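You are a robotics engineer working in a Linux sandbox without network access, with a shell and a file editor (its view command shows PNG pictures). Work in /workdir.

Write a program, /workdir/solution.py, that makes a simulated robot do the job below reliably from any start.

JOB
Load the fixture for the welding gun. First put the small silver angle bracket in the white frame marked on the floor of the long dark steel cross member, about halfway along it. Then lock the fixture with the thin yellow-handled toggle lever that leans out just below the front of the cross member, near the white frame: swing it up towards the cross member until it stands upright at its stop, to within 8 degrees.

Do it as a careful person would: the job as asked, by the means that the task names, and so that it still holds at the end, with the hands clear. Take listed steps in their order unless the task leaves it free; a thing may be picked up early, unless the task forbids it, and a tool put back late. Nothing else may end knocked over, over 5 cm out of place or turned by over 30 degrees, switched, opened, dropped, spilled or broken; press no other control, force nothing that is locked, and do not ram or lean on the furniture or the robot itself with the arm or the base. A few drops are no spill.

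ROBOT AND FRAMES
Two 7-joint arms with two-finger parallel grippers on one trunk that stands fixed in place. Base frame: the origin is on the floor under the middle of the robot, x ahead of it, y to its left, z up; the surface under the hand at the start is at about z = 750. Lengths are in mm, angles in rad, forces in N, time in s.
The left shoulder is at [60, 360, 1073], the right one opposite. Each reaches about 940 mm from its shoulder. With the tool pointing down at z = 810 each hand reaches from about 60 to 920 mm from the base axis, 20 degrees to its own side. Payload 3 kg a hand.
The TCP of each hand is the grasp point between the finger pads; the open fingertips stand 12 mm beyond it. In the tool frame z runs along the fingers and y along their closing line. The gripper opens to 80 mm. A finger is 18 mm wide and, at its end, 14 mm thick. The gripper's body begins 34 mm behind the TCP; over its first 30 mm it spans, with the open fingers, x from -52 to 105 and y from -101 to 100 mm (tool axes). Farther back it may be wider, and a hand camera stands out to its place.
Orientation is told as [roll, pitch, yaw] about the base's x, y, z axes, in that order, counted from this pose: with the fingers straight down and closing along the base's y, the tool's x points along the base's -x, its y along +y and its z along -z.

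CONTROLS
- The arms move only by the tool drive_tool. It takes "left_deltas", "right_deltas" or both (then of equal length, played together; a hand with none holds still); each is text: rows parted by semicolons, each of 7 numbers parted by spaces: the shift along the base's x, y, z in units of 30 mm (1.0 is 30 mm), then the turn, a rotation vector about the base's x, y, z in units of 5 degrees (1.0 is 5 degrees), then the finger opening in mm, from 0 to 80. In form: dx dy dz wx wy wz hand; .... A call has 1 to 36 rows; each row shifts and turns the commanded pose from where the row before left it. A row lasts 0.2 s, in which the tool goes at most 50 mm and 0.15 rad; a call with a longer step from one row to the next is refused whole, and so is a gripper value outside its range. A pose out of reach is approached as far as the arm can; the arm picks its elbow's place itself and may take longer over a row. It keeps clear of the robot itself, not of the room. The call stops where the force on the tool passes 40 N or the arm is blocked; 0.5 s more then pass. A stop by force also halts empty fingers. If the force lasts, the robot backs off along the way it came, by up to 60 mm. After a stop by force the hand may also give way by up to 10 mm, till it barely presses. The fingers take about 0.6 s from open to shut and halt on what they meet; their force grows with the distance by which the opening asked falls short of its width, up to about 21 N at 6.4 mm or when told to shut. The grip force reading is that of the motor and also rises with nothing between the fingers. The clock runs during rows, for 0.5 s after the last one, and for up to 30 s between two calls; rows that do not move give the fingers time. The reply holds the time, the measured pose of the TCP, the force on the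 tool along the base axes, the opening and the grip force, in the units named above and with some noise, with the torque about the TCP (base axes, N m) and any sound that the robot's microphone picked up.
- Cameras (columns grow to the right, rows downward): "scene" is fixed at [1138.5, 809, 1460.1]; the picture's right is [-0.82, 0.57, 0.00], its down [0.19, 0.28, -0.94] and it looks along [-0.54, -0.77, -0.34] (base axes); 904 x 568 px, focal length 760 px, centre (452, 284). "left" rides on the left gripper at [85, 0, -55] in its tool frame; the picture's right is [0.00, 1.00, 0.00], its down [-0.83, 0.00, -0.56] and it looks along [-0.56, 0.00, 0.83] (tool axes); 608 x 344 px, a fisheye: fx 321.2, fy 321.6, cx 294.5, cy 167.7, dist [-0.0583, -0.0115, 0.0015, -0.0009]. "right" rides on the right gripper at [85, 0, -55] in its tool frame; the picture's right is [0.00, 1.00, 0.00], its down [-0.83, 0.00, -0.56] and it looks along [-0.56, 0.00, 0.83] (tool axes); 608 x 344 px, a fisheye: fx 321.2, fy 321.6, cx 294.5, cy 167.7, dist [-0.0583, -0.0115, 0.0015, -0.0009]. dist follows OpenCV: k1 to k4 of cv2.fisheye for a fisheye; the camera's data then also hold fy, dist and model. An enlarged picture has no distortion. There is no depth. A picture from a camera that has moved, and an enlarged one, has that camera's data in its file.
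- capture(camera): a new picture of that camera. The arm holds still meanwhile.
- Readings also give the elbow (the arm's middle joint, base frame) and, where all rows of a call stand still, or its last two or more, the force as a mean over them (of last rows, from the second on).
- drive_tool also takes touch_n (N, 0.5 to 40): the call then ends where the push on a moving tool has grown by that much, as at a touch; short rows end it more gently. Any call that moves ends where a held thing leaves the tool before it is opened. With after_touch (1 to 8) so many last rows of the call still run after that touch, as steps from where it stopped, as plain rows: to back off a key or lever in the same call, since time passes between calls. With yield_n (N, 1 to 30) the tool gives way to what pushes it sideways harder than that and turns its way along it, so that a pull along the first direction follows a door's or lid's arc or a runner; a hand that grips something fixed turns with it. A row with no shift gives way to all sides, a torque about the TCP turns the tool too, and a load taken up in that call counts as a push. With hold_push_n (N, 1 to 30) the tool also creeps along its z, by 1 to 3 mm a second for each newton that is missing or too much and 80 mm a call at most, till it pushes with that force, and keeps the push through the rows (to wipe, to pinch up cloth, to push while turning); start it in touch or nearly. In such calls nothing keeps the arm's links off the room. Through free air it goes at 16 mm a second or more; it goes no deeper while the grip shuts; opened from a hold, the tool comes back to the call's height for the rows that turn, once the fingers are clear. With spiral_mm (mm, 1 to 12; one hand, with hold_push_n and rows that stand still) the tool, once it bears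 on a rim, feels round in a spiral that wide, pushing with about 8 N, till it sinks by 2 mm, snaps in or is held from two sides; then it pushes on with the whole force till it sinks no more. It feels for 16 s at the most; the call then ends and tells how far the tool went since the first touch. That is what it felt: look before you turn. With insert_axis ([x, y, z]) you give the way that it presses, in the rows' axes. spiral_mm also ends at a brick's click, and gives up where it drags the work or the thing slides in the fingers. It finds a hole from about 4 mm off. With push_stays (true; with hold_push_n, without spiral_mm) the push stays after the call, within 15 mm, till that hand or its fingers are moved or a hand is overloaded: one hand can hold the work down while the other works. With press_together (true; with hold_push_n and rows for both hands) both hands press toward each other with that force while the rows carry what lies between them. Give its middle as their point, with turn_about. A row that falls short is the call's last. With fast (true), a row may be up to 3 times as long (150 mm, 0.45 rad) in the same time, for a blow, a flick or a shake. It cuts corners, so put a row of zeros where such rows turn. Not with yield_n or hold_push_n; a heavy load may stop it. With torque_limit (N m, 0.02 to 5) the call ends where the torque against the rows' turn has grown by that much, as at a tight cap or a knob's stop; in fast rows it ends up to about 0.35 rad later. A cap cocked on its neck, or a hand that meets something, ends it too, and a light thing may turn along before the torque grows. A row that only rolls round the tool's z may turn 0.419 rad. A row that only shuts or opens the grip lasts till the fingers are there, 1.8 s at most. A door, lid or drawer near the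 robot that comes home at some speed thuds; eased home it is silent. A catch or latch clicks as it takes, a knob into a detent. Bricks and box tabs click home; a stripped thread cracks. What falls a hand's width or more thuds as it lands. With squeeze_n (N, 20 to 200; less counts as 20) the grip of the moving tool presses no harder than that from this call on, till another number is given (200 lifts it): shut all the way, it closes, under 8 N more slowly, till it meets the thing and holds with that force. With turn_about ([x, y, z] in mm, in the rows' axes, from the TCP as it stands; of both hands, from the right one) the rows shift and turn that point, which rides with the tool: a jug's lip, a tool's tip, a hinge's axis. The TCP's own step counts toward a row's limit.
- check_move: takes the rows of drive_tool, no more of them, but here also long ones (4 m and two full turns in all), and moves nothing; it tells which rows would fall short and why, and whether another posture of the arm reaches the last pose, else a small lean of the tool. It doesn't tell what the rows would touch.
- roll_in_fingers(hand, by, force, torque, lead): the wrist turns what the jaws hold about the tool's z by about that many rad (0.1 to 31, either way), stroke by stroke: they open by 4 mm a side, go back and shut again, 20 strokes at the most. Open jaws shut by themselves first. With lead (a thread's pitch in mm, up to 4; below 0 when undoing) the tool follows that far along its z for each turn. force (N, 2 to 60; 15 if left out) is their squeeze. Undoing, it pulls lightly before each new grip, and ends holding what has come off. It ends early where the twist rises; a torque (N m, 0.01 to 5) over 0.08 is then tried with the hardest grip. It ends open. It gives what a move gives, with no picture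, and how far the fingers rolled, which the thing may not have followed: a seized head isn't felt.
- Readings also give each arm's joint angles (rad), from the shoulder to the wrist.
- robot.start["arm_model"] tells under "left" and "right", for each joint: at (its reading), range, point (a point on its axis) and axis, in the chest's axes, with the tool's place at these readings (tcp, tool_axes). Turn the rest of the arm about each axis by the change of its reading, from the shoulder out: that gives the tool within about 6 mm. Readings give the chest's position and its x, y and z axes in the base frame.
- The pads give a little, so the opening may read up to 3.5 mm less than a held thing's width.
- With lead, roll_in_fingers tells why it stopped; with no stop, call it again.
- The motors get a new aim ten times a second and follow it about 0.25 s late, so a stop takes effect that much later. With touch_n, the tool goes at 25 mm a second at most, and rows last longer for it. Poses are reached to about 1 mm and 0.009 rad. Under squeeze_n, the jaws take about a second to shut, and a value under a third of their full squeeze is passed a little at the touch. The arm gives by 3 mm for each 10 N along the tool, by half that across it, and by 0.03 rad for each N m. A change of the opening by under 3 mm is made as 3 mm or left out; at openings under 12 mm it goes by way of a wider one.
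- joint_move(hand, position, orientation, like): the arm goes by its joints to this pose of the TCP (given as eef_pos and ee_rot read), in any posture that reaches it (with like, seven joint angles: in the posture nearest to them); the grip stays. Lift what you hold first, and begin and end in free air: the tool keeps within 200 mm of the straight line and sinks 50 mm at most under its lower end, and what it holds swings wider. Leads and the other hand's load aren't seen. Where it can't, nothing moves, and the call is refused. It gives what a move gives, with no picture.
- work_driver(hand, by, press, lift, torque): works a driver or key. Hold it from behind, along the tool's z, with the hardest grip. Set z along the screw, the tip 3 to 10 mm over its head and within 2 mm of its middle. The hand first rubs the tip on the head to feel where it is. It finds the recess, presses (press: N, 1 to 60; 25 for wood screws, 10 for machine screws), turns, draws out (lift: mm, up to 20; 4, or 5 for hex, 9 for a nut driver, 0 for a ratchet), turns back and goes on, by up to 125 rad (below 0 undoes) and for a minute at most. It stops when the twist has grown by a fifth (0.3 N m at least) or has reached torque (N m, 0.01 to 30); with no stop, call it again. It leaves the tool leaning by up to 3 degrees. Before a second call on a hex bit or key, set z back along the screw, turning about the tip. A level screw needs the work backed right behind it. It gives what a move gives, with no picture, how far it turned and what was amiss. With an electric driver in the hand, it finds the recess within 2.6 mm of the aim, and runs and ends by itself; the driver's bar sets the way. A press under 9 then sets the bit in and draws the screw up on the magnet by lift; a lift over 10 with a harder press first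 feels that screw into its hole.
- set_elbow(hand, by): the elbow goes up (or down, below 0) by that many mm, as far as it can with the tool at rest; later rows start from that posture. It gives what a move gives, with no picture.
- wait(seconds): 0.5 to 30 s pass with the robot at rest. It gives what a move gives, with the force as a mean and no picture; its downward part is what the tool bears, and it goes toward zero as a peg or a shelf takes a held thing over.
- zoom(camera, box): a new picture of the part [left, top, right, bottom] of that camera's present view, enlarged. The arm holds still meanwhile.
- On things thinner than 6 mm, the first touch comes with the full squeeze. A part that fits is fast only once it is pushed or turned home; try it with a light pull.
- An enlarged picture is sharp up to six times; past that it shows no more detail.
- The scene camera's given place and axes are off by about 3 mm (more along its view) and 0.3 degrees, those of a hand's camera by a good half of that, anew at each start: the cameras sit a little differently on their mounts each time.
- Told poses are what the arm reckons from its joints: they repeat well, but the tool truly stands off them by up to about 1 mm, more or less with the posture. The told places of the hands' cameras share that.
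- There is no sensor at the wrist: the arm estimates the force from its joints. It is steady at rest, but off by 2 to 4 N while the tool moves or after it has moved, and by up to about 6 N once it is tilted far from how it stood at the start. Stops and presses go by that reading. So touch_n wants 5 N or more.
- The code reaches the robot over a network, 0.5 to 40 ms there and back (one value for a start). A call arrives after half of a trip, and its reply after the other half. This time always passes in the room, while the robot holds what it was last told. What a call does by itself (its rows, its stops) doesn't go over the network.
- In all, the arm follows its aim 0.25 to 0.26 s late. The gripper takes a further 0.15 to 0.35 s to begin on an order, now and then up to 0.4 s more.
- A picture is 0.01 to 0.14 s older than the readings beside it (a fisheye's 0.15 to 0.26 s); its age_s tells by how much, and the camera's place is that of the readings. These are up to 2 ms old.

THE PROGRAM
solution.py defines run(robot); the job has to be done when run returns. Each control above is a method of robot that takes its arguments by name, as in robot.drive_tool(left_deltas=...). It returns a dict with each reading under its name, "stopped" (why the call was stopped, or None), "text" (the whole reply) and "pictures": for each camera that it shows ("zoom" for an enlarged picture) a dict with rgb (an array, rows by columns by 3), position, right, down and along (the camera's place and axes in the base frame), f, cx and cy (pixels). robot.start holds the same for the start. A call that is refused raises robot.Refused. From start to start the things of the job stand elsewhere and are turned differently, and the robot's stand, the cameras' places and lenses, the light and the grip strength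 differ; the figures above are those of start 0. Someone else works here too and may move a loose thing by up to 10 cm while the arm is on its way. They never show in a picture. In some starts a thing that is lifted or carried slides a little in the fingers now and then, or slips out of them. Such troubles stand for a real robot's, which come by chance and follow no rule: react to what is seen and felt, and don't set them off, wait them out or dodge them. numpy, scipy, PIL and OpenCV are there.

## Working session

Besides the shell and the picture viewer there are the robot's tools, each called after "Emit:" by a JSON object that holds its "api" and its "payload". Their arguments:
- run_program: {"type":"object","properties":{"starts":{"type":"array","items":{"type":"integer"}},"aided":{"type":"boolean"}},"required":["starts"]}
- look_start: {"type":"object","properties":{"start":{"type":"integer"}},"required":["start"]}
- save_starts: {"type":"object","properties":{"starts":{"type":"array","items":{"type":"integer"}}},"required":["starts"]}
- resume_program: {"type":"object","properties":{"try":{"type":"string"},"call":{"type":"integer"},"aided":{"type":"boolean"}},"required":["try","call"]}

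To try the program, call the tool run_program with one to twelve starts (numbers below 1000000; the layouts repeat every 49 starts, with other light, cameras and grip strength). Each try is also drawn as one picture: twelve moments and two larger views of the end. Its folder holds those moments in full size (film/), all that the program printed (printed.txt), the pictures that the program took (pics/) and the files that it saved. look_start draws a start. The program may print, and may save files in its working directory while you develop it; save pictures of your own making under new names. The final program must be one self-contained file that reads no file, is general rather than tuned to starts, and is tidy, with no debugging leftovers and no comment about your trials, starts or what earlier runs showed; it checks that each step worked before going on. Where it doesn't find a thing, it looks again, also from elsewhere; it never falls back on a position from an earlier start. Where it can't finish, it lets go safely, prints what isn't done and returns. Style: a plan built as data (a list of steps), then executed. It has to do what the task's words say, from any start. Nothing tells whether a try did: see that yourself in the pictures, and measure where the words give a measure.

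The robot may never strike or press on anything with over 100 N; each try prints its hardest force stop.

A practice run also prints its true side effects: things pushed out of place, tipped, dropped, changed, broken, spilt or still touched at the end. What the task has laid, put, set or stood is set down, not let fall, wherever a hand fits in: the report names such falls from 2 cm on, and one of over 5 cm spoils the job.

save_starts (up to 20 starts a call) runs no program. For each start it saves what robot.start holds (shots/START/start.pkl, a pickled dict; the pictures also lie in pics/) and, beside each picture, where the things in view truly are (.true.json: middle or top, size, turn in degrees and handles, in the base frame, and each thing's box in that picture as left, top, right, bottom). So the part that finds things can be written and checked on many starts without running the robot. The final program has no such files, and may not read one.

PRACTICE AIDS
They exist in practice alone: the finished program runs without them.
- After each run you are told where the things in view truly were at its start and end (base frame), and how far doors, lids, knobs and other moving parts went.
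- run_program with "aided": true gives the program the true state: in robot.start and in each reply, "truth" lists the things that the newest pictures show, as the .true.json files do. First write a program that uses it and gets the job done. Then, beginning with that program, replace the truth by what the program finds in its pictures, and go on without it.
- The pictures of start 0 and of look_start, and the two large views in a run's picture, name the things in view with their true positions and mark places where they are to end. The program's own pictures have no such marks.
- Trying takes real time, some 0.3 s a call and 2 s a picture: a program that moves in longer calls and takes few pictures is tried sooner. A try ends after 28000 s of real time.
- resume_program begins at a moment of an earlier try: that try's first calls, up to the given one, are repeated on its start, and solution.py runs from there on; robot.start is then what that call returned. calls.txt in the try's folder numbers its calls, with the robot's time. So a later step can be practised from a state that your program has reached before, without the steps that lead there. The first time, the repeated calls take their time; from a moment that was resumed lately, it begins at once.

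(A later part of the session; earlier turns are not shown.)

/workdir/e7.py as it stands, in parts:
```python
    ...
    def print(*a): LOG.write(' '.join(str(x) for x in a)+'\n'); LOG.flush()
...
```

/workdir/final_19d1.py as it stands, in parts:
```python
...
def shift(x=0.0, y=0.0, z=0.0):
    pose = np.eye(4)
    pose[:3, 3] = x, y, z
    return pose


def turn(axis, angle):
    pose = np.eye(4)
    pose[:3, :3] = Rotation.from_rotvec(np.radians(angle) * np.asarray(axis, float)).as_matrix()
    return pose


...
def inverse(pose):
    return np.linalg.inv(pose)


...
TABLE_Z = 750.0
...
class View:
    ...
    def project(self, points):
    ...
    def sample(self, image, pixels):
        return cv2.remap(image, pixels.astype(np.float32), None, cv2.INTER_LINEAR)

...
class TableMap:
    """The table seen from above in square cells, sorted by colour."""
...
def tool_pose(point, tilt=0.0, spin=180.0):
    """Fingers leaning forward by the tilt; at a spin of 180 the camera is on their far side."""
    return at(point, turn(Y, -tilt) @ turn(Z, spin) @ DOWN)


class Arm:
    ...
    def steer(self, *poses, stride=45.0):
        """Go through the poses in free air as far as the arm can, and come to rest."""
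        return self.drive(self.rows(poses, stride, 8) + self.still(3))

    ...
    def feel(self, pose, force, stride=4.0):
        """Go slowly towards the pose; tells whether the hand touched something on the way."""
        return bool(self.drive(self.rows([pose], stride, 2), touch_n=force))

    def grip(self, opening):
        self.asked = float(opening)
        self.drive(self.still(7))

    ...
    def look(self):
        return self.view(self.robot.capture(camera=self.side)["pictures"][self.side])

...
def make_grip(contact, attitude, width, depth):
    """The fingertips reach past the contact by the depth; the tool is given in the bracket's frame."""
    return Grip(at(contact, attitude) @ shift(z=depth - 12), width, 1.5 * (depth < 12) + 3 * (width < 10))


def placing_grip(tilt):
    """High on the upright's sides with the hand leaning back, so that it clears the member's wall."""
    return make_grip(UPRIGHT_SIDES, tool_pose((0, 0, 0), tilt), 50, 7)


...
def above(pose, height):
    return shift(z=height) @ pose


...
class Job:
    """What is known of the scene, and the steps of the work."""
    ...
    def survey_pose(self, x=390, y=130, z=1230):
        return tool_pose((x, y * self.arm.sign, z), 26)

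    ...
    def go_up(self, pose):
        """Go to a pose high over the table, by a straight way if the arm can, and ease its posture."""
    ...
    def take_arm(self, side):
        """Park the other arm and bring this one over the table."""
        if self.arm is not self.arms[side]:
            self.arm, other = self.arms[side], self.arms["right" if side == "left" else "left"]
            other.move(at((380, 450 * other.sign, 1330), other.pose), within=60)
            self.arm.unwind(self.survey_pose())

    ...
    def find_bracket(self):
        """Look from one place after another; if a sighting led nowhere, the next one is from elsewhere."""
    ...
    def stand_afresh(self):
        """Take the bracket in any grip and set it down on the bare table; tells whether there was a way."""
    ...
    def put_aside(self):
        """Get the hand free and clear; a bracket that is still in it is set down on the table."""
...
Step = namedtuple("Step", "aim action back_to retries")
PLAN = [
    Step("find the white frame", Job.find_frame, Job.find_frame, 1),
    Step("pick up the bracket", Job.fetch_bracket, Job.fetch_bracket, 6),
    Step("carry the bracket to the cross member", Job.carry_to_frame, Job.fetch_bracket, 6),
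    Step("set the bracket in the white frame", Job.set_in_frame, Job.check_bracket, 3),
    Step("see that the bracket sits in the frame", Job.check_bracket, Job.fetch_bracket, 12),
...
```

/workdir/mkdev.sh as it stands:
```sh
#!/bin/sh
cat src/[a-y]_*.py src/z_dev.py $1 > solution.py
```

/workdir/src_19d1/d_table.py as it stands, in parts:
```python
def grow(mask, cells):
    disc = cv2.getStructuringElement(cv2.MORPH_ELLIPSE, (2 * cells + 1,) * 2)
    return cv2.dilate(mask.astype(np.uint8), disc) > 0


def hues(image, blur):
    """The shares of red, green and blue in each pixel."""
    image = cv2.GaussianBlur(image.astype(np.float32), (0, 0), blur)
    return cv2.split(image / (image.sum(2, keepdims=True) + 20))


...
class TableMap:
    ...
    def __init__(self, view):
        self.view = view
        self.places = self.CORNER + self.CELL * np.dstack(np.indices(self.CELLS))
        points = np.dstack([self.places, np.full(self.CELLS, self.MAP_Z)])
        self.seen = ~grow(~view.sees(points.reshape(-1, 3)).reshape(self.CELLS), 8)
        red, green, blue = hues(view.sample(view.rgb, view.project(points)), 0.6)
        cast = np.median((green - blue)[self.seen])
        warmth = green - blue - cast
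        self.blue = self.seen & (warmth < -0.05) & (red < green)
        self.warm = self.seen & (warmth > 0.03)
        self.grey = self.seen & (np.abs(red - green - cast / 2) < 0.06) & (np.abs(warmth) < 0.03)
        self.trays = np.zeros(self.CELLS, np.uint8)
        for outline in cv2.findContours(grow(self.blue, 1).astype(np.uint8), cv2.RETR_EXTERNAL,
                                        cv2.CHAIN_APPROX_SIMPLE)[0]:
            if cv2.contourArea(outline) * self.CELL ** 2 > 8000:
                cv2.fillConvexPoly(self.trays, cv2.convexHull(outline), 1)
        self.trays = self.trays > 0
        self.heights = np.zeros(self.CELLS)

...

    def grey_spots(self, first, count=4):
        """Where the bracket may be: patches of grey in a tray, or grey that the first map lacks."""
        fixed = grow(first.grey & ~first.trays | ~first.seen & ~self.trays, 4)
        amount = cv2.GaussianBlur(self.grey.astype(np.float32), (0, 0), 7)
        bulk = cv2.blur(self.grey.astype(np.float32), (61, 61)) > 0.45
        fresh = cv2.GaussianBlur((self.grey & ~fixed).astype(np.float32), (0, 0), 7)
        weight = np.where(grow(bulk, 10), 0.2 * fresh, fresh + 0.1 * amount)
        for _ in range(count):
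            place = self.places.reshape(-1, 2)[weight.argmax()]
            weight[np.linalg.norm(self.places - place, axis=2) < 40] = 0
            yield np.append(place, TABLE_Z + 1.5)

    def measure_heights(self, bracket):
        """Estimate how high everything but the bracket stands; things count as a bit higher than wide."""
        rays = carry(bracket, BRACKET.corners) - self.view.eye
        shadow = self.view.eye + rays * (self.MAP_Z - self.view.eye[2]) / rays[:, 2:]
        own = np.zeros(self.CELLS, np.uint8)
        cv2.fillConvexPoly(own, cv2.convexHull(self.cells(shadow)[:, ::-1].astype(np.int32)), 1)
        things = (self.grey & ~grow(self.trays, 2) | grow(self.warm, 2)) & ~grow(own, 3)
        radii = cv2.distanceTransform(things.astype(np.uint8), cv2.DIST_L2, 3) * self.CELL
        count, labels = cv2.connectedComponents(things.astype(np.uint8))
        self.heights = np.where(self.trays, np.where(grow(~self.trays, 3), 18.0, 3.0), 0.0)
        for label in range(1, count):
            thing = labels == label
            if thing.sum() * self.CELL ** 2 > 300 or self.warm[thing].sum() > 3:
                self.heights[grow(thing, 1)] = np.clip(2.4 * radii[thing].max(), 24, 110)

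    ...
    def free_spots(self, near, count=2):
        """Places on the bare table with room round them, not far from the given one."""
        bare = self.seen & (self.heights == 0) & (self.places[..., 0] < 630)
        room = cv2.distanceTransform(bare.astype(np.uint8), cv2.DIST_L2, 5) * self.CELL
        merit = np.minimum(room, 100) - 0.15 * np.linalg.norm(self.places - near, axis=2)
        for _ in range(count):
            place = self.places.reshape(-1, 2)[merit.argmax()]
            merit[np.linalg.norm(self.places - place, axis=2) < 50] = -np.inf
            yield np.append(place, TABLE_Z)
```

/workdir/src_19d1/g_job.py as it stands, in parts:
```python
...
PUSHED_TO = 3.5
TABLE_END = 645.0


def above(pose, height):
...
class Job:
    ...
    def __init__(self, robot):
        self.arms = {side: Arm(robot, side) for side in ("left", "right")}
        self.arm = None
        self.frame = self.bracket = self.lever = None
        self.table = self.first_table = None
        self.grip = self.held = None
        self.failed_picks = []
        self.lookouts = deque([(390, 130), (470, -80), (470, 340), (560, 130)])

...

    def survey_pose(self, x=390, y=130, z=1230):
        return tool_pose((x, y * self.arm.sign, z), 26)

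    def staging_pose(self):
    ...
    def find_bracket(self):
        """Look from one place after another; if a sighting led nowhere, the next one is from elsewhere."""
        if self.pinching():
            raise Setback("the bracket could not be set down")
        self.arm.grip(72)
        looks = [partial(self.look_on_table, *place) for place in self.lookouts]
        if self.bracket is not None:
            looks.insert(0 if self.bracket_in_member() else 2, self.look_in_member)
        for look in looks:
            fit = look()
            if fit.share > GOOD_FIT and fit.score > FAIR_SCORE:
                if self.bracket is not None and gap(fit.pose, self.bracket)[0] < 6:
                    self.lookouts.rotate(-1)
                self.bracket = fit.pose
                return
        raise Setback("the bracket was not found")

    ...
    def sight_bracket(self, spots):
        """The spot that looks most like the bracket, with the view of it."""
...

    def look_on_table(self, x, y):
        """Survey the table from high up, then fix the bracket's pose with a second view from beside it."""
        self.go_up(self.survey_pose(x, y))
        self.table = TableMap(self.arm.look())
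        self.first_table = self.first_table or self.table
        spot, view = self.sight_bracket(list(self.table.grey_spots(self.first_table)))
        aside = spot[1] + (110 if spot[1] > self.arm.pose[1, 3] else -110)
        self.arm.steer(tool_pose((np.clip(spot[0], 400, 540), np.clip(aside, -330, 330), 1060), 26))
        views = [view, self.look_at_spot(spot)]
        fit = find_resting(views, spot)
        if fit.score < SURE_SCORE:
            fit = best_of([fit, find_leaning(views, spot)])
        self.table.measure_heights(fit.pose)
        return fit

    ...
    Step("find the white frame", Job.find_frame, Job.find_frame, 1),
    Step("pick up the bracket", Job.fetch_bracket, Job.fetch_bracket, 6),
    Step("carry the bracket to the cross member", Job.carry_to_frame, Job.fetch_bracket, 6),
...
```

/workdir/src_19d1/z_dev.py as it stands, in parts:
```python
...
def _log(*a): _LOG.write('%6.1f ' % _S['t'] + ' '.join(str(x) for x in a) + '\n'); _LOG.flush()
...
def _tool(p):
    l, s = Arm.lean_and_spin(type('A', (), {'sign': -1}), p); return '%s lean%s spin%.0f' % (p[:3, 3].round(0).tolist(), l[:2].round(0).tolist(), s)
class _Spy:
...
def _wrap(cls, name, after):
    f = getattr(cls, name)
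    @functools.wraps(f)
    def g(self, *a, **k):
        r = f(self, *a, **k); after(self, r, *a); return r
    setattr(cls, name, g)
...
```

View /workdir/runs/056_start5510/film.png

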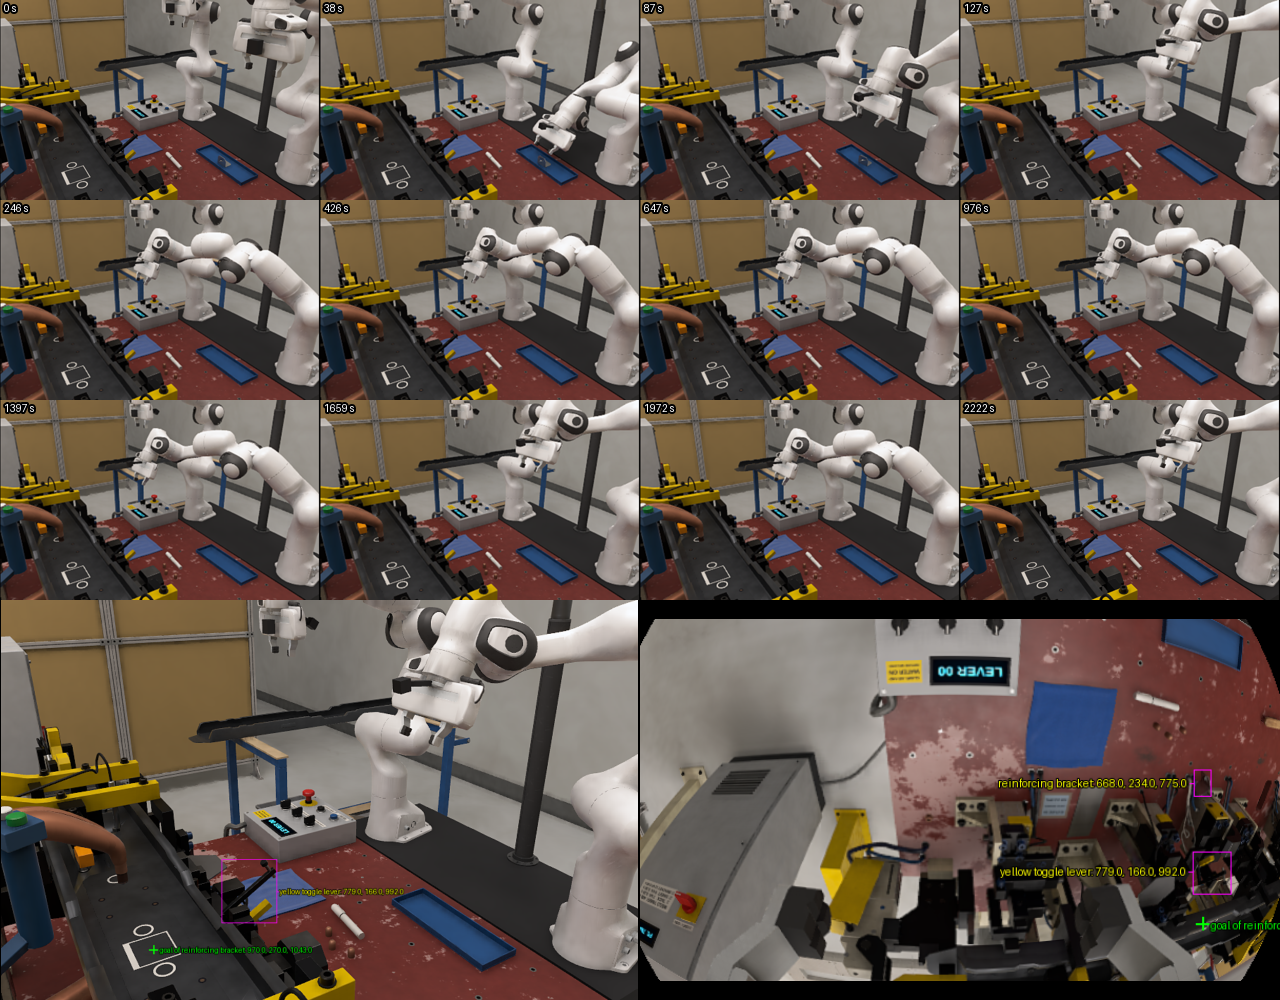

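```bash
cd /workdir && python - <<'EOF'
from PIL import Image
import json, glob, numpy as np
exec(open('solution.py').read())
d='runs/056_start5510/pics/'
fs=sorted(glob.glob(d+'*_left.png'))[1:7]
print(fs)
W=Image.new('RGB',(1216,1032))
for i,f in enumerate(fs):
    W.paste(Image.open(f),((i%2)*608,(i//2)*344))
    j=json.load(open(f[:-3]+'json')); print(f[-12:], np.round(j['position']))
W.save('v/s5510.png')
EOF
sed -n 1,149p src/c_vision.py
```

```text
['runs/056_start5510/pics/017_left.png', 'runs/056_start5510/pics/055_left.png', 'runs/056_start5510/pics/112_left.png', 'runs/056_start5510/pics/127_left.png', 'runs/056_start5510/pics/151_left.png', 'runs/056_start5510/pics/166_left.png']
017_left.png [ 442.  129. 1318.]
055_left.png [ 442.  130. 1318.]
112_left.png [ 442.  129. 1318.]
127_left.png [ 521.  -81. 1318.]
151_left.png [ 522.  339. 1317.]
166_left.png [ 611.  129. 1317.]


# ---------------------------------------------------------------- fitting shapes to pictures

class View:
    """A picture with its camera, and the fingers that may hide something in it."""

    def __init__(self, picture, fingers=None):
        self.rgb = np.ascontiguousarray(picture["rgb"])
        self.eye = np.array(picture["position"], float)
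        self.axes = np.array([picture["right"], picture["down"], picture["along"]], float)
        self.focal = np.array([picture["f"], picture.get("fy", picture["f"])], float)
        self.centre = np.array([picture["cx"], picture["cy"]], float)
        self.fisheye = picture["dist"] if picture.get("model") == "fisheye" else None
        self.size = np.array(self.rgb.shape[1::-1])
        self.fingers = fingers
        self.heeded = np.ones(self.rgb.shape[:2], bool)
        self.grains = {}

    def project(self, points):
        local = (np.asarray(points, float) - self.eye) @ self.axes.T
        if self.fisheye is None:
            return self.centre + self.focal * local[..., :2] / np.maximum(local[..., 2:], 1e-3)
        angle = np.arctan2(np.linalg.norm(local[..., :2], axis=-1, keepdims=True), local[..., 2:])
        angle = np.minimum(angle, 1.4)
        bent = angle * (1 + sum(k * angle ** (2 * i + 2) for i, k in enumerate(self.fisheye)))
        return self.centre + self.focal * bent * unit(local[..., :2])

    def pixels_per_mm(self, point):
        return self.focal[0] / np.linalg.norm(np.asarray(point) - self.eye)

    def sees(self, points):
        pixels = self.project(points)
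        seen = np.all((pixels > 2) & (pixels < self.size - 3), axis=-1)
        if self.fingers:
            tool, shape = self.fingers
            seen &= ~shape.hides(carry(inverse(tool), points), carry(inverse(tool), self.eye))
        return seen

    def sample(self, image, pixels):
        return cv2.remap(image, pixels.astype(np.float32), None, cv2.INTER_LINEAR)

    def grain(self, blur):
        """Edge strength (0 to 1) and direction as a doubled angle, spread over blur pixels."""
        blur = 2 ** (round(2 * np.log2(blur)) / 2) if blur > 0.7 else 0
        if 0 not in self.grains:
            image = cv2.GaussianBlur(np.sqrt(self.rgb.astype(np.float32)), (0, 0), 0.9)
            gx, gy = cv2.Sobel(image, -1, 1, 0), cv2.Sobel(image, -1, 0, 1)
            energy = (gx * gx + gy * gy).sum(2)
            weak = 6 * np.median(energy) + 0.3
            around = cv2.dilate(energy, np.ones((3, 3)))
            field = np.dstack([(gx * gx - gy * gy).sum(2), 2 * (gx * gy).sum(2)])
            self.grains[0] = field * (self.heeded / (around + weak))[..., None]
        if blur not in self.grains:
            self.grains[blur] = cv2.GaussianBlur(self.grains[0], (0, 0), blur) * np.hypot(1, blur / 1.2)
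        return self.grains[blur]

    def edges(self, shape, pose, every=1):
        """The shape's visible edge points, their normals in the picture and their lengths in mm.

        Edges that fall together in the picture share their length.
        """
        points, steps = shape.points[::every], shape.steps[::every] @ pose[:3, :3].T
        shown = ~shape.hides(points, carry(inverse(pose), self.eye))
        points = carry(pose, points)
        shown &= self.sees(points)
        points, steps = points[shown], steps[shown]
        starts, ends = self.project([points, points + every * steps]) / self.pixels_per_mm(pose[:3, 3])
        lengths, tangents = np.linalg.norm(ends - starts, axis=1), unit(ends - starts)
        normals = tangents[:, ::-1] * (1, -1)
        along, across = (axes @ starts.T - np.sum(axes * starts, 1)[:, None] for axes in (tangents, normals))
        span = every * EDGE_SPACING
        near = np.clip(1 - np.abs(along) / span, 0, 1) * np.clip(1.3 - np.abs(across), 0, 1)
        crowding = (near * (np.abs(normals @ normals.T) > 0.9)) @ lengths / span
        return points, normals, lengths / np.maximum(crowding, 1)

    def support(self, pixels, normals, blur):
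        """How well the picture bears out edges with these normals, from 0 to 1."""
        if not pixels.size:
            return np.zeros(pixels.shape[:-1])
        field = self.sample(self.grain(blur), pixels)
        nx, ny = normals.T
        match = field[..., 0] * (nx * nx - ny * ny) + field[..., 1] * 2 * nx * ny
        return np.clip(match * np.clip(3 * match / (np.linalg.norm(field, axis=-1) + 1e-6) - 2, 0, 1), 0, 1)


Fit = namedtuple("Fit", "pose share score")
EXPECTED_SUPPORT = 0.35
ANY_WAY, LEVEL = (1, 1, 1, 1, 1, 1), (1, 1, 1, 0, 0, 1)
SHIFTING, SLIDING = (1, 1, 1, 0, 0, 0), (1, 1, 0, 0, 0, 1)


def best_of(fits):
    return max(fits, key=lambda fit: fit.score)


def rate(shape, pose, views):
    """The share of the shape's edges that the views bear out, and a score to rank poses by."""
    found = total = 0.0
    for view in views:
        points, normals, lengths = view.edges(shape, pose)
        offsets = np.array([-0.7, 0, 0.7])[:, None, None] * normals
        found += view.support(view.project(points) + offsets, normals, 0).max(0) @ lengths
        total += lengths.sum()
    return Fit(pose, found / max(total, 60), (found - EXPECTED_SUPPORT * total) / len(views))


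def refine(shape, pose, views, reach=4.0, free=ANY_WAY):
    """Pull the shape's edges onto those in the views. free: shifts along and turns about x, y, z."""
    free = np.array(free) * (1, 1, 1, 0.04, 0.04, 0.04)
    spread = np.linspace(-2, 2, 13)
    for width in np.geomspace(reach, 0.35, 12):
        pivot = carry(pose, shape.points.mean(0))
        normal, pull = 0.5 * np.eye(6), np.zeros(6)
        for view in views:
            points, normals, lengths = view.edges(shape, pose)
            scale = view.pixels_per_mm(pivot)
            pixels, offsets = view.project(points), spread * max(width * scale, 1.0)
            support = view.support(pixels + offsets[:, None, None] * normals, normals, width * scale / 4)
            belief = support ** 2 * np.exp(-spread ** 2 / 2)[:, None] + 1e-6
            errors = offsets @ belief / belief.sum(0) / scale
            weights = lengths * belief.max(0)
            moves = np.stack([np.sum((view.project(points + d) - pixels) * normals, 1) for d in (X, Y, Z)], 1)
            slopes = np.hstack([moves, np.cross(points - pivot, moves)]) * free / scale
            normal += slopes.T @ (slopes * weights[:, None])
            pull += slopes.T @ (weights * errors)
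        step = 1.3 * free * np.linalg.solve(normal, pull)
        pose = shift(*(pivot + step[:3])) @ turn(step[3:], np.degrees(1)) @ shift(*-pivot) @ pose
    return rate(shape, pose, views)


def search(shape, poses, views, extent, pitch=3.0, keep=24, free=ANY_WAY):
    """Slide each pose by up to the extent along x and y; refine the best and return the winner."""
    xs, ys = (np.arange(-half, half + 0.1, pitch) for half in extent)
    slides = np.array([(x, y, 0) for x in xs for y in ys])
    ranked = []
    for pose in poses:
        scores = np.zeros(len(slides))
        for view in views:
            points, normals, lengths = view.edges(shape, pose, every=2)
            blur = 0.5 * pitch * view.pixels_per_mm(pose[:3, 3])
            support = view.support(view.project(slides[:, None] + points), normals, blur)
            scores += (support - EXPECTED_SUPPORT) @ lengths
        ranked.append((scores.max(), shift(*slides[scores.argmax()]) @ pose))
    ranked = [pose for _, pose in sorted(ranked, key=lambda entry: -entry[0])]
    # A wide reach pulls in a rough guess; a short one keeps a good guess off the edges of things close by.
    best = best_of([*(refine(shape, pose, views, 1.3 * pitch, free) for pose in ranked[:keep]),
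                    *(refine(shape, pose, views, 0.5 * pitch, free) for pose in ranked[:keep // 3])])
    return best_of([best, refine(shape, best.pose, views, 2.0, free)])
```

View /workdir/v/s5510.png

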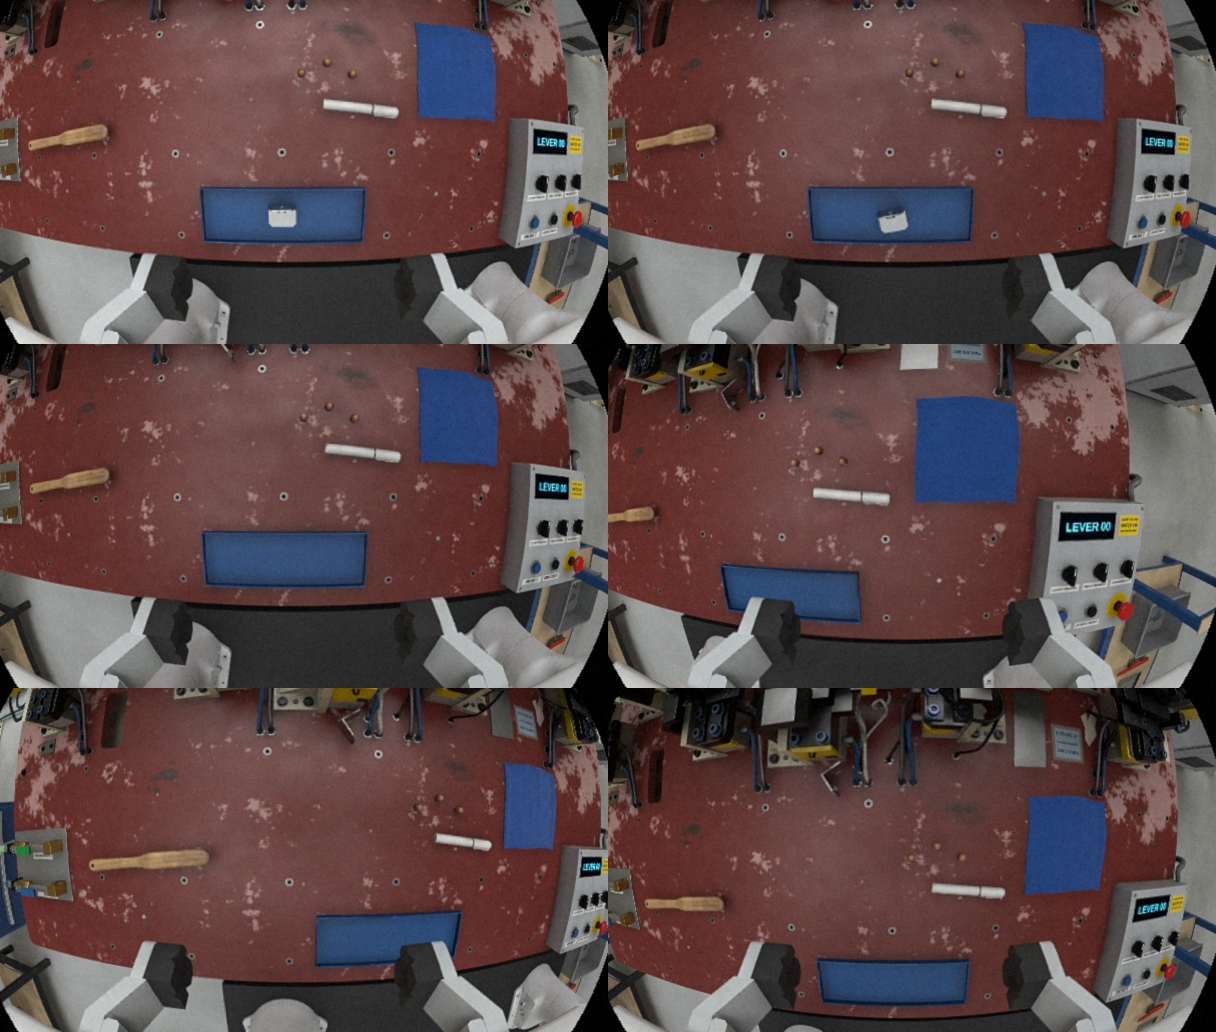

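```bash
cd /workdir && cat > p13.py <<'EOF'

def _truth_pose(job):
    _S['truth'].pop('reinforcing bracket', None); job.arm.robot.capture(camera=job.arm.side)
    t = _S['truth']['reinforcing bracket']
    return t, shift(*t['centre']) @ turn(Z, t['yaw'] + 90) @ shift(z=-22)
def run(robot):
    robot = _Spy(robot); job = Job(robot); job.frame = shift(970, 220, 1043); job.take_arm('left'); arm = job.arm
    try:
        job.find_bracket(); job.stand_afresh(); job.go_up(job.survey_pose())
    except Setback as e: _log('first', e); job.put_aside()
    kinds = {'shallow': placing_grip(44), 'deep': make_grip(np.array([21., 0, 24]), tool_pose((0, 0, 0), 30), 50, 14)}
    for i in range(24):
        name = list(kinds)[i % 2]; grip = kinds[name]
        t, pose = _truth_pose(job)
        if t['tilt'] > 3 or abs(t['yaw'] + 90) > 35 or not 380 < t['centre'][0] < 560:
            try: job.find_bracket(); job.stand_afresh()
            except Setback as e: _log('restand', e)
            job.put_aside(); continue
        tool = pose @ grip.tool
        arm.grip(72); arm.steer(above(tool, 55)); arm.steer(tool, stride=15); arm.grip(0); o = arm.opening
        s = arm.steer(above(tool, 55), stride=15)
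        if not s: s = arm.steer(above(tool, 130), above(tool, 30), stride=35); s = s and 'later ' + s
        t2, p2 = _truth_pose(job)
        d = (inverse(inverse(tool) @ pose) @ inverse(arm.pose) @ shift(*t2['centre']))[:3, 3] - (0, 0, 22)
        _log('##', name, 'open', o, arm.opening, 'LOST ' + s[:28] if s else 'held, moved by %s tilt %s' % (d.round(0), t2['tilt']))
        if not s: arm.feel(above(tool, -1), 6)
        arm.grip(72); arm.steer(above(arm.pose, 70))
EOF
./mkdev.sh p13.py
```

```text
(no output)
```

Emit:
{"api": "run_program", "payload": {"starts": [5153,4159], "aided": true}}

```text
start 5153: the program ran to its end; ended at 569 s after 345 calls; force stops 0; side effects: none; picture: runs/057_start5153/film.png
truly, at the start (base frame, mm): reinforcing bracket middle [234.0, 100.0, 775.0], turned -90.0 degrees; white frame in the cross member top [970.0, 220.0, 1043.0], turned -90.0 degrees; yellow toggle lever middle [779.0, 116.0, 992.0], turned to 60.0 degrees (shut 0.0, open 60.0)
truly, at the end (base frame, mm): reinforcing bracket middle [456.0, 166.0, 772.0], turned -90.0 degrees; white frame in the cross member top [970.0, 220.0, 1043.0], turned -90.0 degrees; yellow toggle lever middle [779.0, 116.0, 992.0], turned to 60.0 degrees (shut 0.0, open 60.0)
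truly, parts that move: yellow toggle lever turns from 0 (shut) to 60 (open) degrees: 60 at the start, 60 to 60 on the way, 60 at the end

start 4159: the program ran to its end; ended at 573 s after 348 calls; force stops 0; side effects: bracket was dropped, not set down; reinforcing bracket was let fall 6 cm into its place; picture: runs/057_start4159/film.png
truly, at the start (base frame, mm): reinforcing bracket middle [320.0, -103.0, 775.0], turned -90.0 degrees; white frame in the cross member top [970.0, 170.0, 1043.0], turned -90.0 degrees; yellow toggle lever middle [779.0, 66.0, 992.0], turned to 60.0 degrees (shut 0.0, open 60.0)
truly, at the end (base frame, mm): reinforcing bracket middle [550.0, 186.0, 772.0], turned -95.0 degrees; white frame in the cross member top [970.0, 170.0, 1043.0], turned -90.0 degrees; yellow toggle lever middle [779.0, 66.0, 992.0], turned to 60.0 degrees (shut 0.0, open 60.0); wire brush middle [475.0, 367.0, 770.0], turned -86.0 degrees; worn electrode cap middle [530.0, 15.0, 761.0], turned -90.0 degrees; worn electrode cap middle [550.0, -30.0, 761.0], turned -90.0 degrees; worn electrode cap middle [530.0, -75.0, 761.0], turned -90.0 degrees; marker pen middle [468.0, -90.0, 759.0], turned -95.0 degrees; blue bracket tray middle [320.0, -103.0, 759.0], turned -90.0 degrees
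truly, parts that move: yellow toggle lever turns from 0 (shut) to 60 (open) degrees: 60 at the start, 60 to 60 on the way, 60 at the end; clamp switch turns from 0 (shut) to 60 (open) degrees: 0 at the start, 0 to 0 on the way, 0 at the end; blue reset button slides from 0 (shut) to 4 (open) mm: -0 at the start, -0 to -0 on the way, -0 at the end; weld switch turns from 0 (shut) to 60 (open) degrees: 0 at the start, 0 to 0 on the way, 0 at the end; zero count button slides from 0 (shut) to 4 (open) mm: -0 at the start, -0 to -0 on the way, -0 at the end
```

```bash
cd /workdir && cp final_19d1.py solution.py; for d in runs/057_*; do echo == $d; grep -E "##|first|restand" $d/log.txt | cut -c1-150; done
```

```text
== runs/057_start4159
  75.3 ## shallow open 49.5 49.5 held, moved by [ 0. -1. -0.] tilt 0
  93.7 ## deep open 49.7 49.7 held, moved by [1. 0. 0.] tilt 0
 111.8 ## shallow open 49.5 49.5 held, moved by [-0. -0.  1.] tilt 0
 130.0 ## deep open 49.7 49.7 held, moved by [0. 0. 1.] tilt 0
 145.7 ## shallow open 49.5 39.3 LOST stopped in row 7 (left hand)
 184.1 restand the bracket slipped in or out of the fingers
 254.0 ## deep open 49.7 49.7 held, moved by [ 0. -0.  1.] tilt 1
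 272.2 ## shallow open 49.5 49.5 held, moved by [-0. -0. -0.] tilt 0
 289.8 ## deep open 49.7 49.0 held, moved by [  2.   1. -25.] tilt 4
 306.8 ## shallow open 49.5 49.5 held, moved by [ 1.  0. -1.] tilt 2
 325.2 ## deep open 49.7 49.7 held, moved by [-1.  0.  1.] tilt 0
 342.5 ## shallow open 49.5 16.3 LOST later stopped in row 5 (left
 412.9 ## shallow open 49.5 49.5 held, moved by [ 0. -0. -1.] tilt 1
 431.4 ## deep open 49.7 39.8 LOST later stopped in row 9 (left
 447.3 ## shallow open 49.5 49.5 held, moved by [-0. -0.  0.] tilt 0
 465.5 ## deep open 49.7 49.7 held, moved by [-0. -0.  0.] tilt 0
 483.6 ## shallow open 49.5 49.5 held, moved by [ 0. -0.  1.] tilt 1
 501.6 ## deep open 49.7 49.7 held, moved by [ 0. -0.  1.] tilt 1
 516.3 ## shallow open 49.5 29.4 LOST stopped in row 4 (left hand)
 532.8 ## deep open 49.7 49.7 held, moved by [-1. -0. -0.] tilt 0
 551.1 ## shallow open 49.5 49.5 held, moved by [-0. -0. -0.] tilt 0
 568.6 ## deep open 49.7 0.0 LOST later stopped in row 4 (left
== runs/057_start5153
  76.5 ## shallow open 49.4 49.4 held, moved by [-0. -0. -1.] tilt 0
  94.9 ## deep open 49.8 49.8 held, moved by [-0. -0.  0.] tilt 0
 113.0 ## shallow open 49.4 49.4 held, moved by [ 1.  0. -0.] tilt 0
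 131.2 ## deep open 49.8 49.8 held, moved by [-1. -0. -0.] tilt 1
 149.4 ## shallow open 49.6 49.6 held, moved by [ 0. -0. -2.] tilt 5
 167.6 ## deep open 49.8 49.8 held, moved by [-0.  0. -0.] tilt 0
 182.7 ## shallow open 49.6 39.5 LOST stopped in row 6 (left hand)
 198.9 ## deep open 49.8 49.8 held, moved by [ 1.  0. -1.] tilt 0
 214.0 ## shallow open 49.4 10.4 LOST stopped in row 4 (left hand)
 229.9 ## deep open 49.8 49.8 held, moved by [0. 0. 1.] tilt 0
 248.0 ## shallow open 49.6 49.4 held, moved by [ 0.  0. -3.] tilt 4
 266.1 ## deep open 49.8 49.8 held, moved by [ 0. -1.  0.] tilt 0
 284.3 ## shallow open 49.6 49.6 held, moved by [-1. -0.  0.] tilt 0
 299.9 ## deep open 49.8 39.8 LOST stopped in row 7 (left hand)
 316.3 ## shallow open 49.6 49.6 held, moved by [-0. -0.  0.] tilt 0
 334.5 ## deep open 49.8 49.8 held, moved by [-1.  0. -1.] tilt 0
 352.7 ## shallow open 49.4 49.4 held, moved by [ 1.  0. -1.] tilt 3
 370.0 ## deep open 49.8 0.0 LOST later stopped in row 5 (left
 441.0 ## deep open 49.8 39.8 LOST stopped in row 5 (left hand)
 457.2 ## shallow open 49.6 49.6 held, moved by [-1.  0.  1.] tilt 0
 474.1 ## deep open 49.8 39.8 LOST later stopped in row 4 (left
 512.3 restand the bracket slipped in or out of the fingers
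```

```bash
cd /workdir && cat > p14.py <<'EOF'
_wrap(Job, 'drag', lambda j, r, w, t, e, *o: r and _log('   dragged', _tool(t), '->', _tool(e), 'now', _tool(j.arm.pose)))
_gs = TableMap.grey_spots
def _spots(self, first, count=4):
    if not _S.get('given'):
        _S['given'] = 1; return [np.array([664., 238, 751.5])]
    return _gs(self, first, count)
TableMap.grey_spots = _spots
_run1 = run
def run(robot):
    pics = {s: robot.capture(camera=s)['pictures'][s] for s in ('left', 'right')}
    robot.start = dict(robot.start, pictures=pics, arm_model={s: {'point': [[60, 360 * g, 0]]} for s, g in (('left', 1), ('right', -1))})
    _run1(robot)
def _frame(job):
    job.frame = shift(970, 270, 1044); job.take_arm('left'); job.lookouts.rotate(1)
PLAN[0] = Step('frame', _frame, _frame, 0)
PLAN[1] = PLAN[1]._replace(retries=0)
del PLAN[2:]
EOF
./mkdev.sh p14.py
```

```text
(no output)
```

Emit:
{"api": "resume_program", "payload": {"try": "056_start5510", "call": 92, "aided": true}}

```text
start 5510: the program ran to its end; ended at 251 s after 46 calls; force stops 0; side effects: none; picture: runs/058_start5510/film.png
truly, at the start (base frame, mm): reinforcing bracket middle [276.0, 150.0, 775.0], turned -90.0 degrees; white frame in the cross member top [970.0, 270.0, 1043.0], turned -90.0 degrees; yellow toggle lever middle [779.0, 166.0, 992.0], turned to 60.0 degrees (shut 0.0, open 60.0)
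truly, at the end (base frame, mm): reinforcing bracket middle [584.0, 231.0, 775.0], turned -156.0 degrees; white frame in the cross member top [970.0, 270.0, 1043.0], turned -90.0 degrees; yellow toggle lever middle [779.0, 166.0, 992.0], turned to 60.0 degrees (shut 0.0, open 60.0)
truly, parts that move: yellow toggle lever turns from 0 (shut) to 60 (open) degrees: 60 at the start, 60 to 60 on the way, 60 at the end; green weld button slides from 0 (shut) to 4 (open) mm: -0 at the start, -0 to -0 on the way, -0 at the end; white jaw button slides from 0 (shut) to 4 (open) mm: -0 at the start, -0 to -0 on the way, -0 at the end
Could not pick up the bracket: the left hand fell short of its aim
Not done: pick up the bracket
```

```bash
cd /workdir && cp final_19d1.py solution.py; cut -c1-230 runs/058_start5510/log.txt; ls runs/058_start5510/pics | grep png | tr '\n' ' '
```

```text
 139.9 == _frame ok  [0.5, -0.7, 0.1, 2.4, -0.2, 1.1, -2.4] (3s real)
 148.4   search bracket 180 1 [667.2, 235.2, 773.6] t90.2 y-163.7 0.59 88
 148.4   legs [667.2, 235.2, 773.6] t90.2 y-163.7 0.59 88
 148.4   search bracket 2600 1 [667.1, 234.9, 774.4] t90.2 y-160.4 0.59 88
 148.4   legs [667.1, 234.9, 774.4] t90.2 y-160.4 0.59 89
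 159.3   search bracket 180 2 [666.5, 234.1, 777.2] t90.0 y168.4 0.59 82
 159.3   legs [666.5, 234.1, 777.2] t90.0 y168.4 0.62 92
 159.3   search bracket 2600 2 [666.2, 238.3, 774.7] t94.0 y-82.7 0.49 39
 159.3   legs [666.2, 238.3, 774.7] t94.0 y-82.7 0.52 48
 159.3 found [666.5, 234.1, 777.2] t90.0 y168.4 | true [668.0, 234.0, 775.0] t90 y-118.0
 188.6   stop: stopped in row 13 (left hand): the force on the tool changed by as much as was asked; the 
 200.2    dragged [659.0, 248.0, 780.0] lean[0.0, -30.0] spin0 -> [584.0, 248.0, 780.0] lean[0.0, -30.0] spin0 now [585.0, 249.0, 832.0] lean[-0.0, -30.0] spin-0
 200.2 slid True [585.0, 249.0, 832.0] lean[-0.0, -30.0] spin-0
 215.6   search bracket 180 1 [581.8, 232.8, 772.2] t89.5 y-2.0 0.71 106
 215.6   legs [581.8, 232.8, 772.2] t89.5 y-2.0 0.71 106
 221.2   search bracket 180 2 [582.4, 231.4, 778.4] t91.1 y-167.1 0.69 104
 221.2   legs [582.4, 231.4, 778.4] t91.1 y-167.1 0.70 106
 221.2 found [582.4, 231.4, 778.4] t91.1 y-167.1 | true [584.0, 231.0, 775.0] t90 y-156.0
 221.2 route [580.0, 252.0, 798.0] lean[0.0, -41.0] spin0 w 2 -> [483.0, 194.0, 774.0] lean[50.0, -0.0] spin-90 2 4 cost 5.1
 236.1   search bracket 1 1 [582.7, 230.2, 777.2] t89.8 y-34.3 0.65 85
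 236.1 track [582.7, 230.2, 777.2] t89.8 y-34.0 0.65 | true [584.0, 231.0, 775.0] t90 y-156.0
 240.2   move failed [583.0, 251.0, 827.0] lean[0.0, -39.0] spin1 aim [581.0, 251.0, 797.0] lean[0.0, -40.0] spin0 [-2.553, -0.531, 2.855, 2.553, 0.195, -0.574, 0.199]
 240.2 == fetch_bracket the left hand fell short of its aim  last fit [582.7, 230.2, 777.2] t89.8 y-34.0 0.65 | true [584.0, 231.0, 775.0] t90 y-156.0 [-2.6, -0.5, 2.9, 2.6, 0.2, -0.6, 0.2] (177s real)
 251.1 == put_aside ok  [0.5, -0.7, 0.1, 2.4, -0.2, 1.1, -2.4] (12s real)
113_left.png 114_right.png 125_left.png 126_zoom.png 129_zoom.png 148_left.png 149_zoom.png 151_zoom.png 157_zoom.png 
```

```bash
cd /workdir && python - <<'EOF'
p='src/d_table.py'; s=open(p).read()
old='''        red, green, blue = hues(view.sample(view.rgb, view.project(points)), 0.6)
'''
new='''        self.colours = view.sample(view.rgb, view.project(points)).astype(np.float32)
        red, green, blue = hues(self.colours, 0.6)
'''
assert old in s; s=s.replace(old,new)
old='''    def grey_spots(self, first, count=4):'''
new='''    def peaks(self, weight, count, apart=40):
        """The places of greatest weight that lie this far apart."""
        for _ in range(count):
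            place = self.places.reshape(-1, 2)[weight.argmax()]
            weight = np.where(np.linalg.norm(self.places - place, axis=2) < apart, -np.inf, weight)
            yield np.append(place, TABLE_Z)

    def changed_spots(self, earlier, count=3):
        """Where this map differs most from an earlier one that was made from the same place."""
        change = np.linalg.norm(cv2.GaussianBlur(np.sqrt(self.colours) - np.sqrt(earlier.colours), (0, 0), 1.5), axis=2)
        return self.peaks(cv2.GaussianBlur(change * (self.seen & earlier.seen), (0, 0), 7), count, 60)

    def grey_spots(self, first, count=4):'''
assert old in s; s=s.replace(old,new)
old=s[s.index("        weight = np.where(grow(bulk, 10), 0.2 * fresh, fresh + 0.1 * amount)"):s.index("    def measure_heights(")]
new='''        return self.peaks(np.where(grow(bulk, 10), 0.2 * fresh, fresh + 0.1 * amount), count)

'''
s=s.replace(old,new)
old=s[s.index("        merit = np.minimum(room, 100) - 0.15"):]
new='''        return self.peaks(np.minimum(room, 100) - 0.15 * np.linalg.norm(self.places - near, axis=2), count, 50)
'''
s=s.replace(old,new)
open(p,'w').write(s)

p='src/g_job.py'; s=open(p).read()
old='''        self.table = self.first_table = None
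'''
new='''        self.table, self.first_tables = None, {}
'''
assert old in s; s=s.replace(old,new)
old='''deque([(390, 130), (470, -80), (470, 340), (560, 130)])'''
new='''deque([MAIN_LOOKOUT, FAR_LOOKOUT, (470, -80), (470, 340)])'''
assert old in s; s=s.replace(old,new)
s=s.replace('''TABLE_END = 645.0
''','''TABLE_END = 645.0
MAIN_LOOKOUT, FAR_LOOKOUT = (390, 130), (560, 130)
''')
old='''    def survey_pose(self, x=390, y=130, z=1230):
        return tool_pose((x, y * self.arm.sign, z), 26)
'''
new='''    def survey_pose(self, lookout=MAIN_LOOKOUT):
        return tool_pose((lookout[0], lookout[1] * self.arm.sign, 1230), 26)
'''
assert old in s; s=s.replace(old,new)
old='''partial(self.look_on_table, *place) for place in self.lookouts'''
new='''partial(self.look_on_table, lookout) for lookout in self.lookouts'''
assert old in s; s=s.replace(old,new)
old=s[s.index("    def look_on_table(self, x, y):"):s.index("        aside = spot[1] + (110")]
new='''    def map_table(self, lookout):
        self.go_up(self.survey_pose(lookout))
        self.table = TableMap(self.arm.look())
        self.first_tables.setdefault(lookout, self.table)

    def note_table(self):
        """Map the table before the work, so that a bracket that falls among the fittings shows as a change."""
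        for lookout in (FAR_LOOKOUT, MAIN_LOOKOUT):
            self.map_table(lookout)

    def look_on_table(self, lookout):
        """Survey the table from high up, then fix the bracket's pose with a second view from beside it."""
        self.map_table(lookout)
        spots = [*self.table.grey_spots(self.first_tables[MAIN_LOOKOUT]),
                 *self.table.changed_spots(self.first_tables[lookout])]
        spot, view = self.sight_bracket([spot + 1.5 * Z for spot in spots])
'''
s=s.replace(old,new)
old='''    Step("pick up the bracket",'''
new='''    Step("note how the table looks", Job.note_table, Job.note_table, 1),
    Step("pick up the bracket",'''
assert old in s; s=s.replace(old,new)
open(p,'w').write(s)
EOF
grep -n "survey_pose(" src/g_job.py; sed -n '/    def find_bracket/,/def look_in_member/p' src/g_job.py
```

```text
35:    def survey_pose(self, lookout=MAIN_LOOKOUT):
93:            return arm.steer(self.survey_pose())
115:            self.go_up(self.survey_pose())
131:            self.arm.move(self.survey_pose(), within=25)
142:            self.arm.unwind(self.survey_pose())
178:        self.go_up(self.survey_pose(lookout))
445:        self.go_up(self.survey_pose())
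    def find_bracket(self):
        """Look from one place after another; if a sighting led nowhere, the next one is from elsewhere."""
        if self.pinching():
            raise Setback("the bracket could not be set down")
        self.arm.grip(72)
        looks = [partial(self.look_on_table, lookout) for lookout in self.lookouts]
        if self.bracket is not None:
            looks.insert(0 if self.bracket_in_member() else 2, self.look_in_member)
        for look in looks:
            fit = look()
            if fit.share > GOOD_FIT and fit.score > FAIR_SCORE:
                if self.bracket is not None and gap(fit.pose, self.bracket)[0] < 6:
                    self.lookouts.rotate(-1)
                self.bracket = fit.pose
                return
        raise Setback("the bracket was not found")

    def look_at_spot(self, spot):
        return grey_only(self.arm.look_at(spot + 15 * Z, 130), spot)

    def sight_bracket(self, spots):
        """The spot that looks most like the bracket, with the view of it."""
        views, sightings = {}, []
        for find in (find_resting, find_leaning):
            for i, spot in enumerate(spots):
                views[i] = views.get(i) or self.look_at_spot(spot)
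                sightings.append((find([views[i]], spot).score, i))
                if sightings[-1][0] > SURE_SCORE:
                    return spot, views[i]
        return spots[max(sightings)[1]], views[max(sightings)[1]]

    def map_table(self, lookout):
        self.go_up(self.survey_pose(lookout))
        self.table = TableMap(self.arm.look())
        self.first_tables.setdefault(lookout, self.table)

    def note_table(self):
        """Map the table before the work, so that a bracket that falls among the fittings shows as a change."""
        for lookout in (FAR_LOOKOUT, MAIN_LOOKOUT):
            self.map_table(lookout)

    def look_on_table(self, lookout):
        """Survey the table from high up, then fix the bracket's pose with a second view from beside it."""
        self.map_table(lookout)
        spots = [*self.table.grey_spots(self.first_tables[MAIN_LOOKOUT]),
                 *self.table.changed_spots(self.first_tables[lookout])]
        spot, view = self.sight_bracket([spot + 1.5 * Z for spot in spots])
        aside = spot[1] + (110 if spot[1] > self.arm.pose[1, 3] else -110)
        self.arm.steer(tool_pose((np.clip(spot[0], 400, 540), np.clip(aside, -330, 330), 1060), 26))
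        views = [view, self.look_at_spot(spot)]
        fit = find_resting(views, spot)
        if fit.score < SURE_SCORE:
            fit = best_of([fit, find_leaning(views, spot)])
        self.table.measure_heights(fit.pose)
        return fit

    def look_in_member(self):
```

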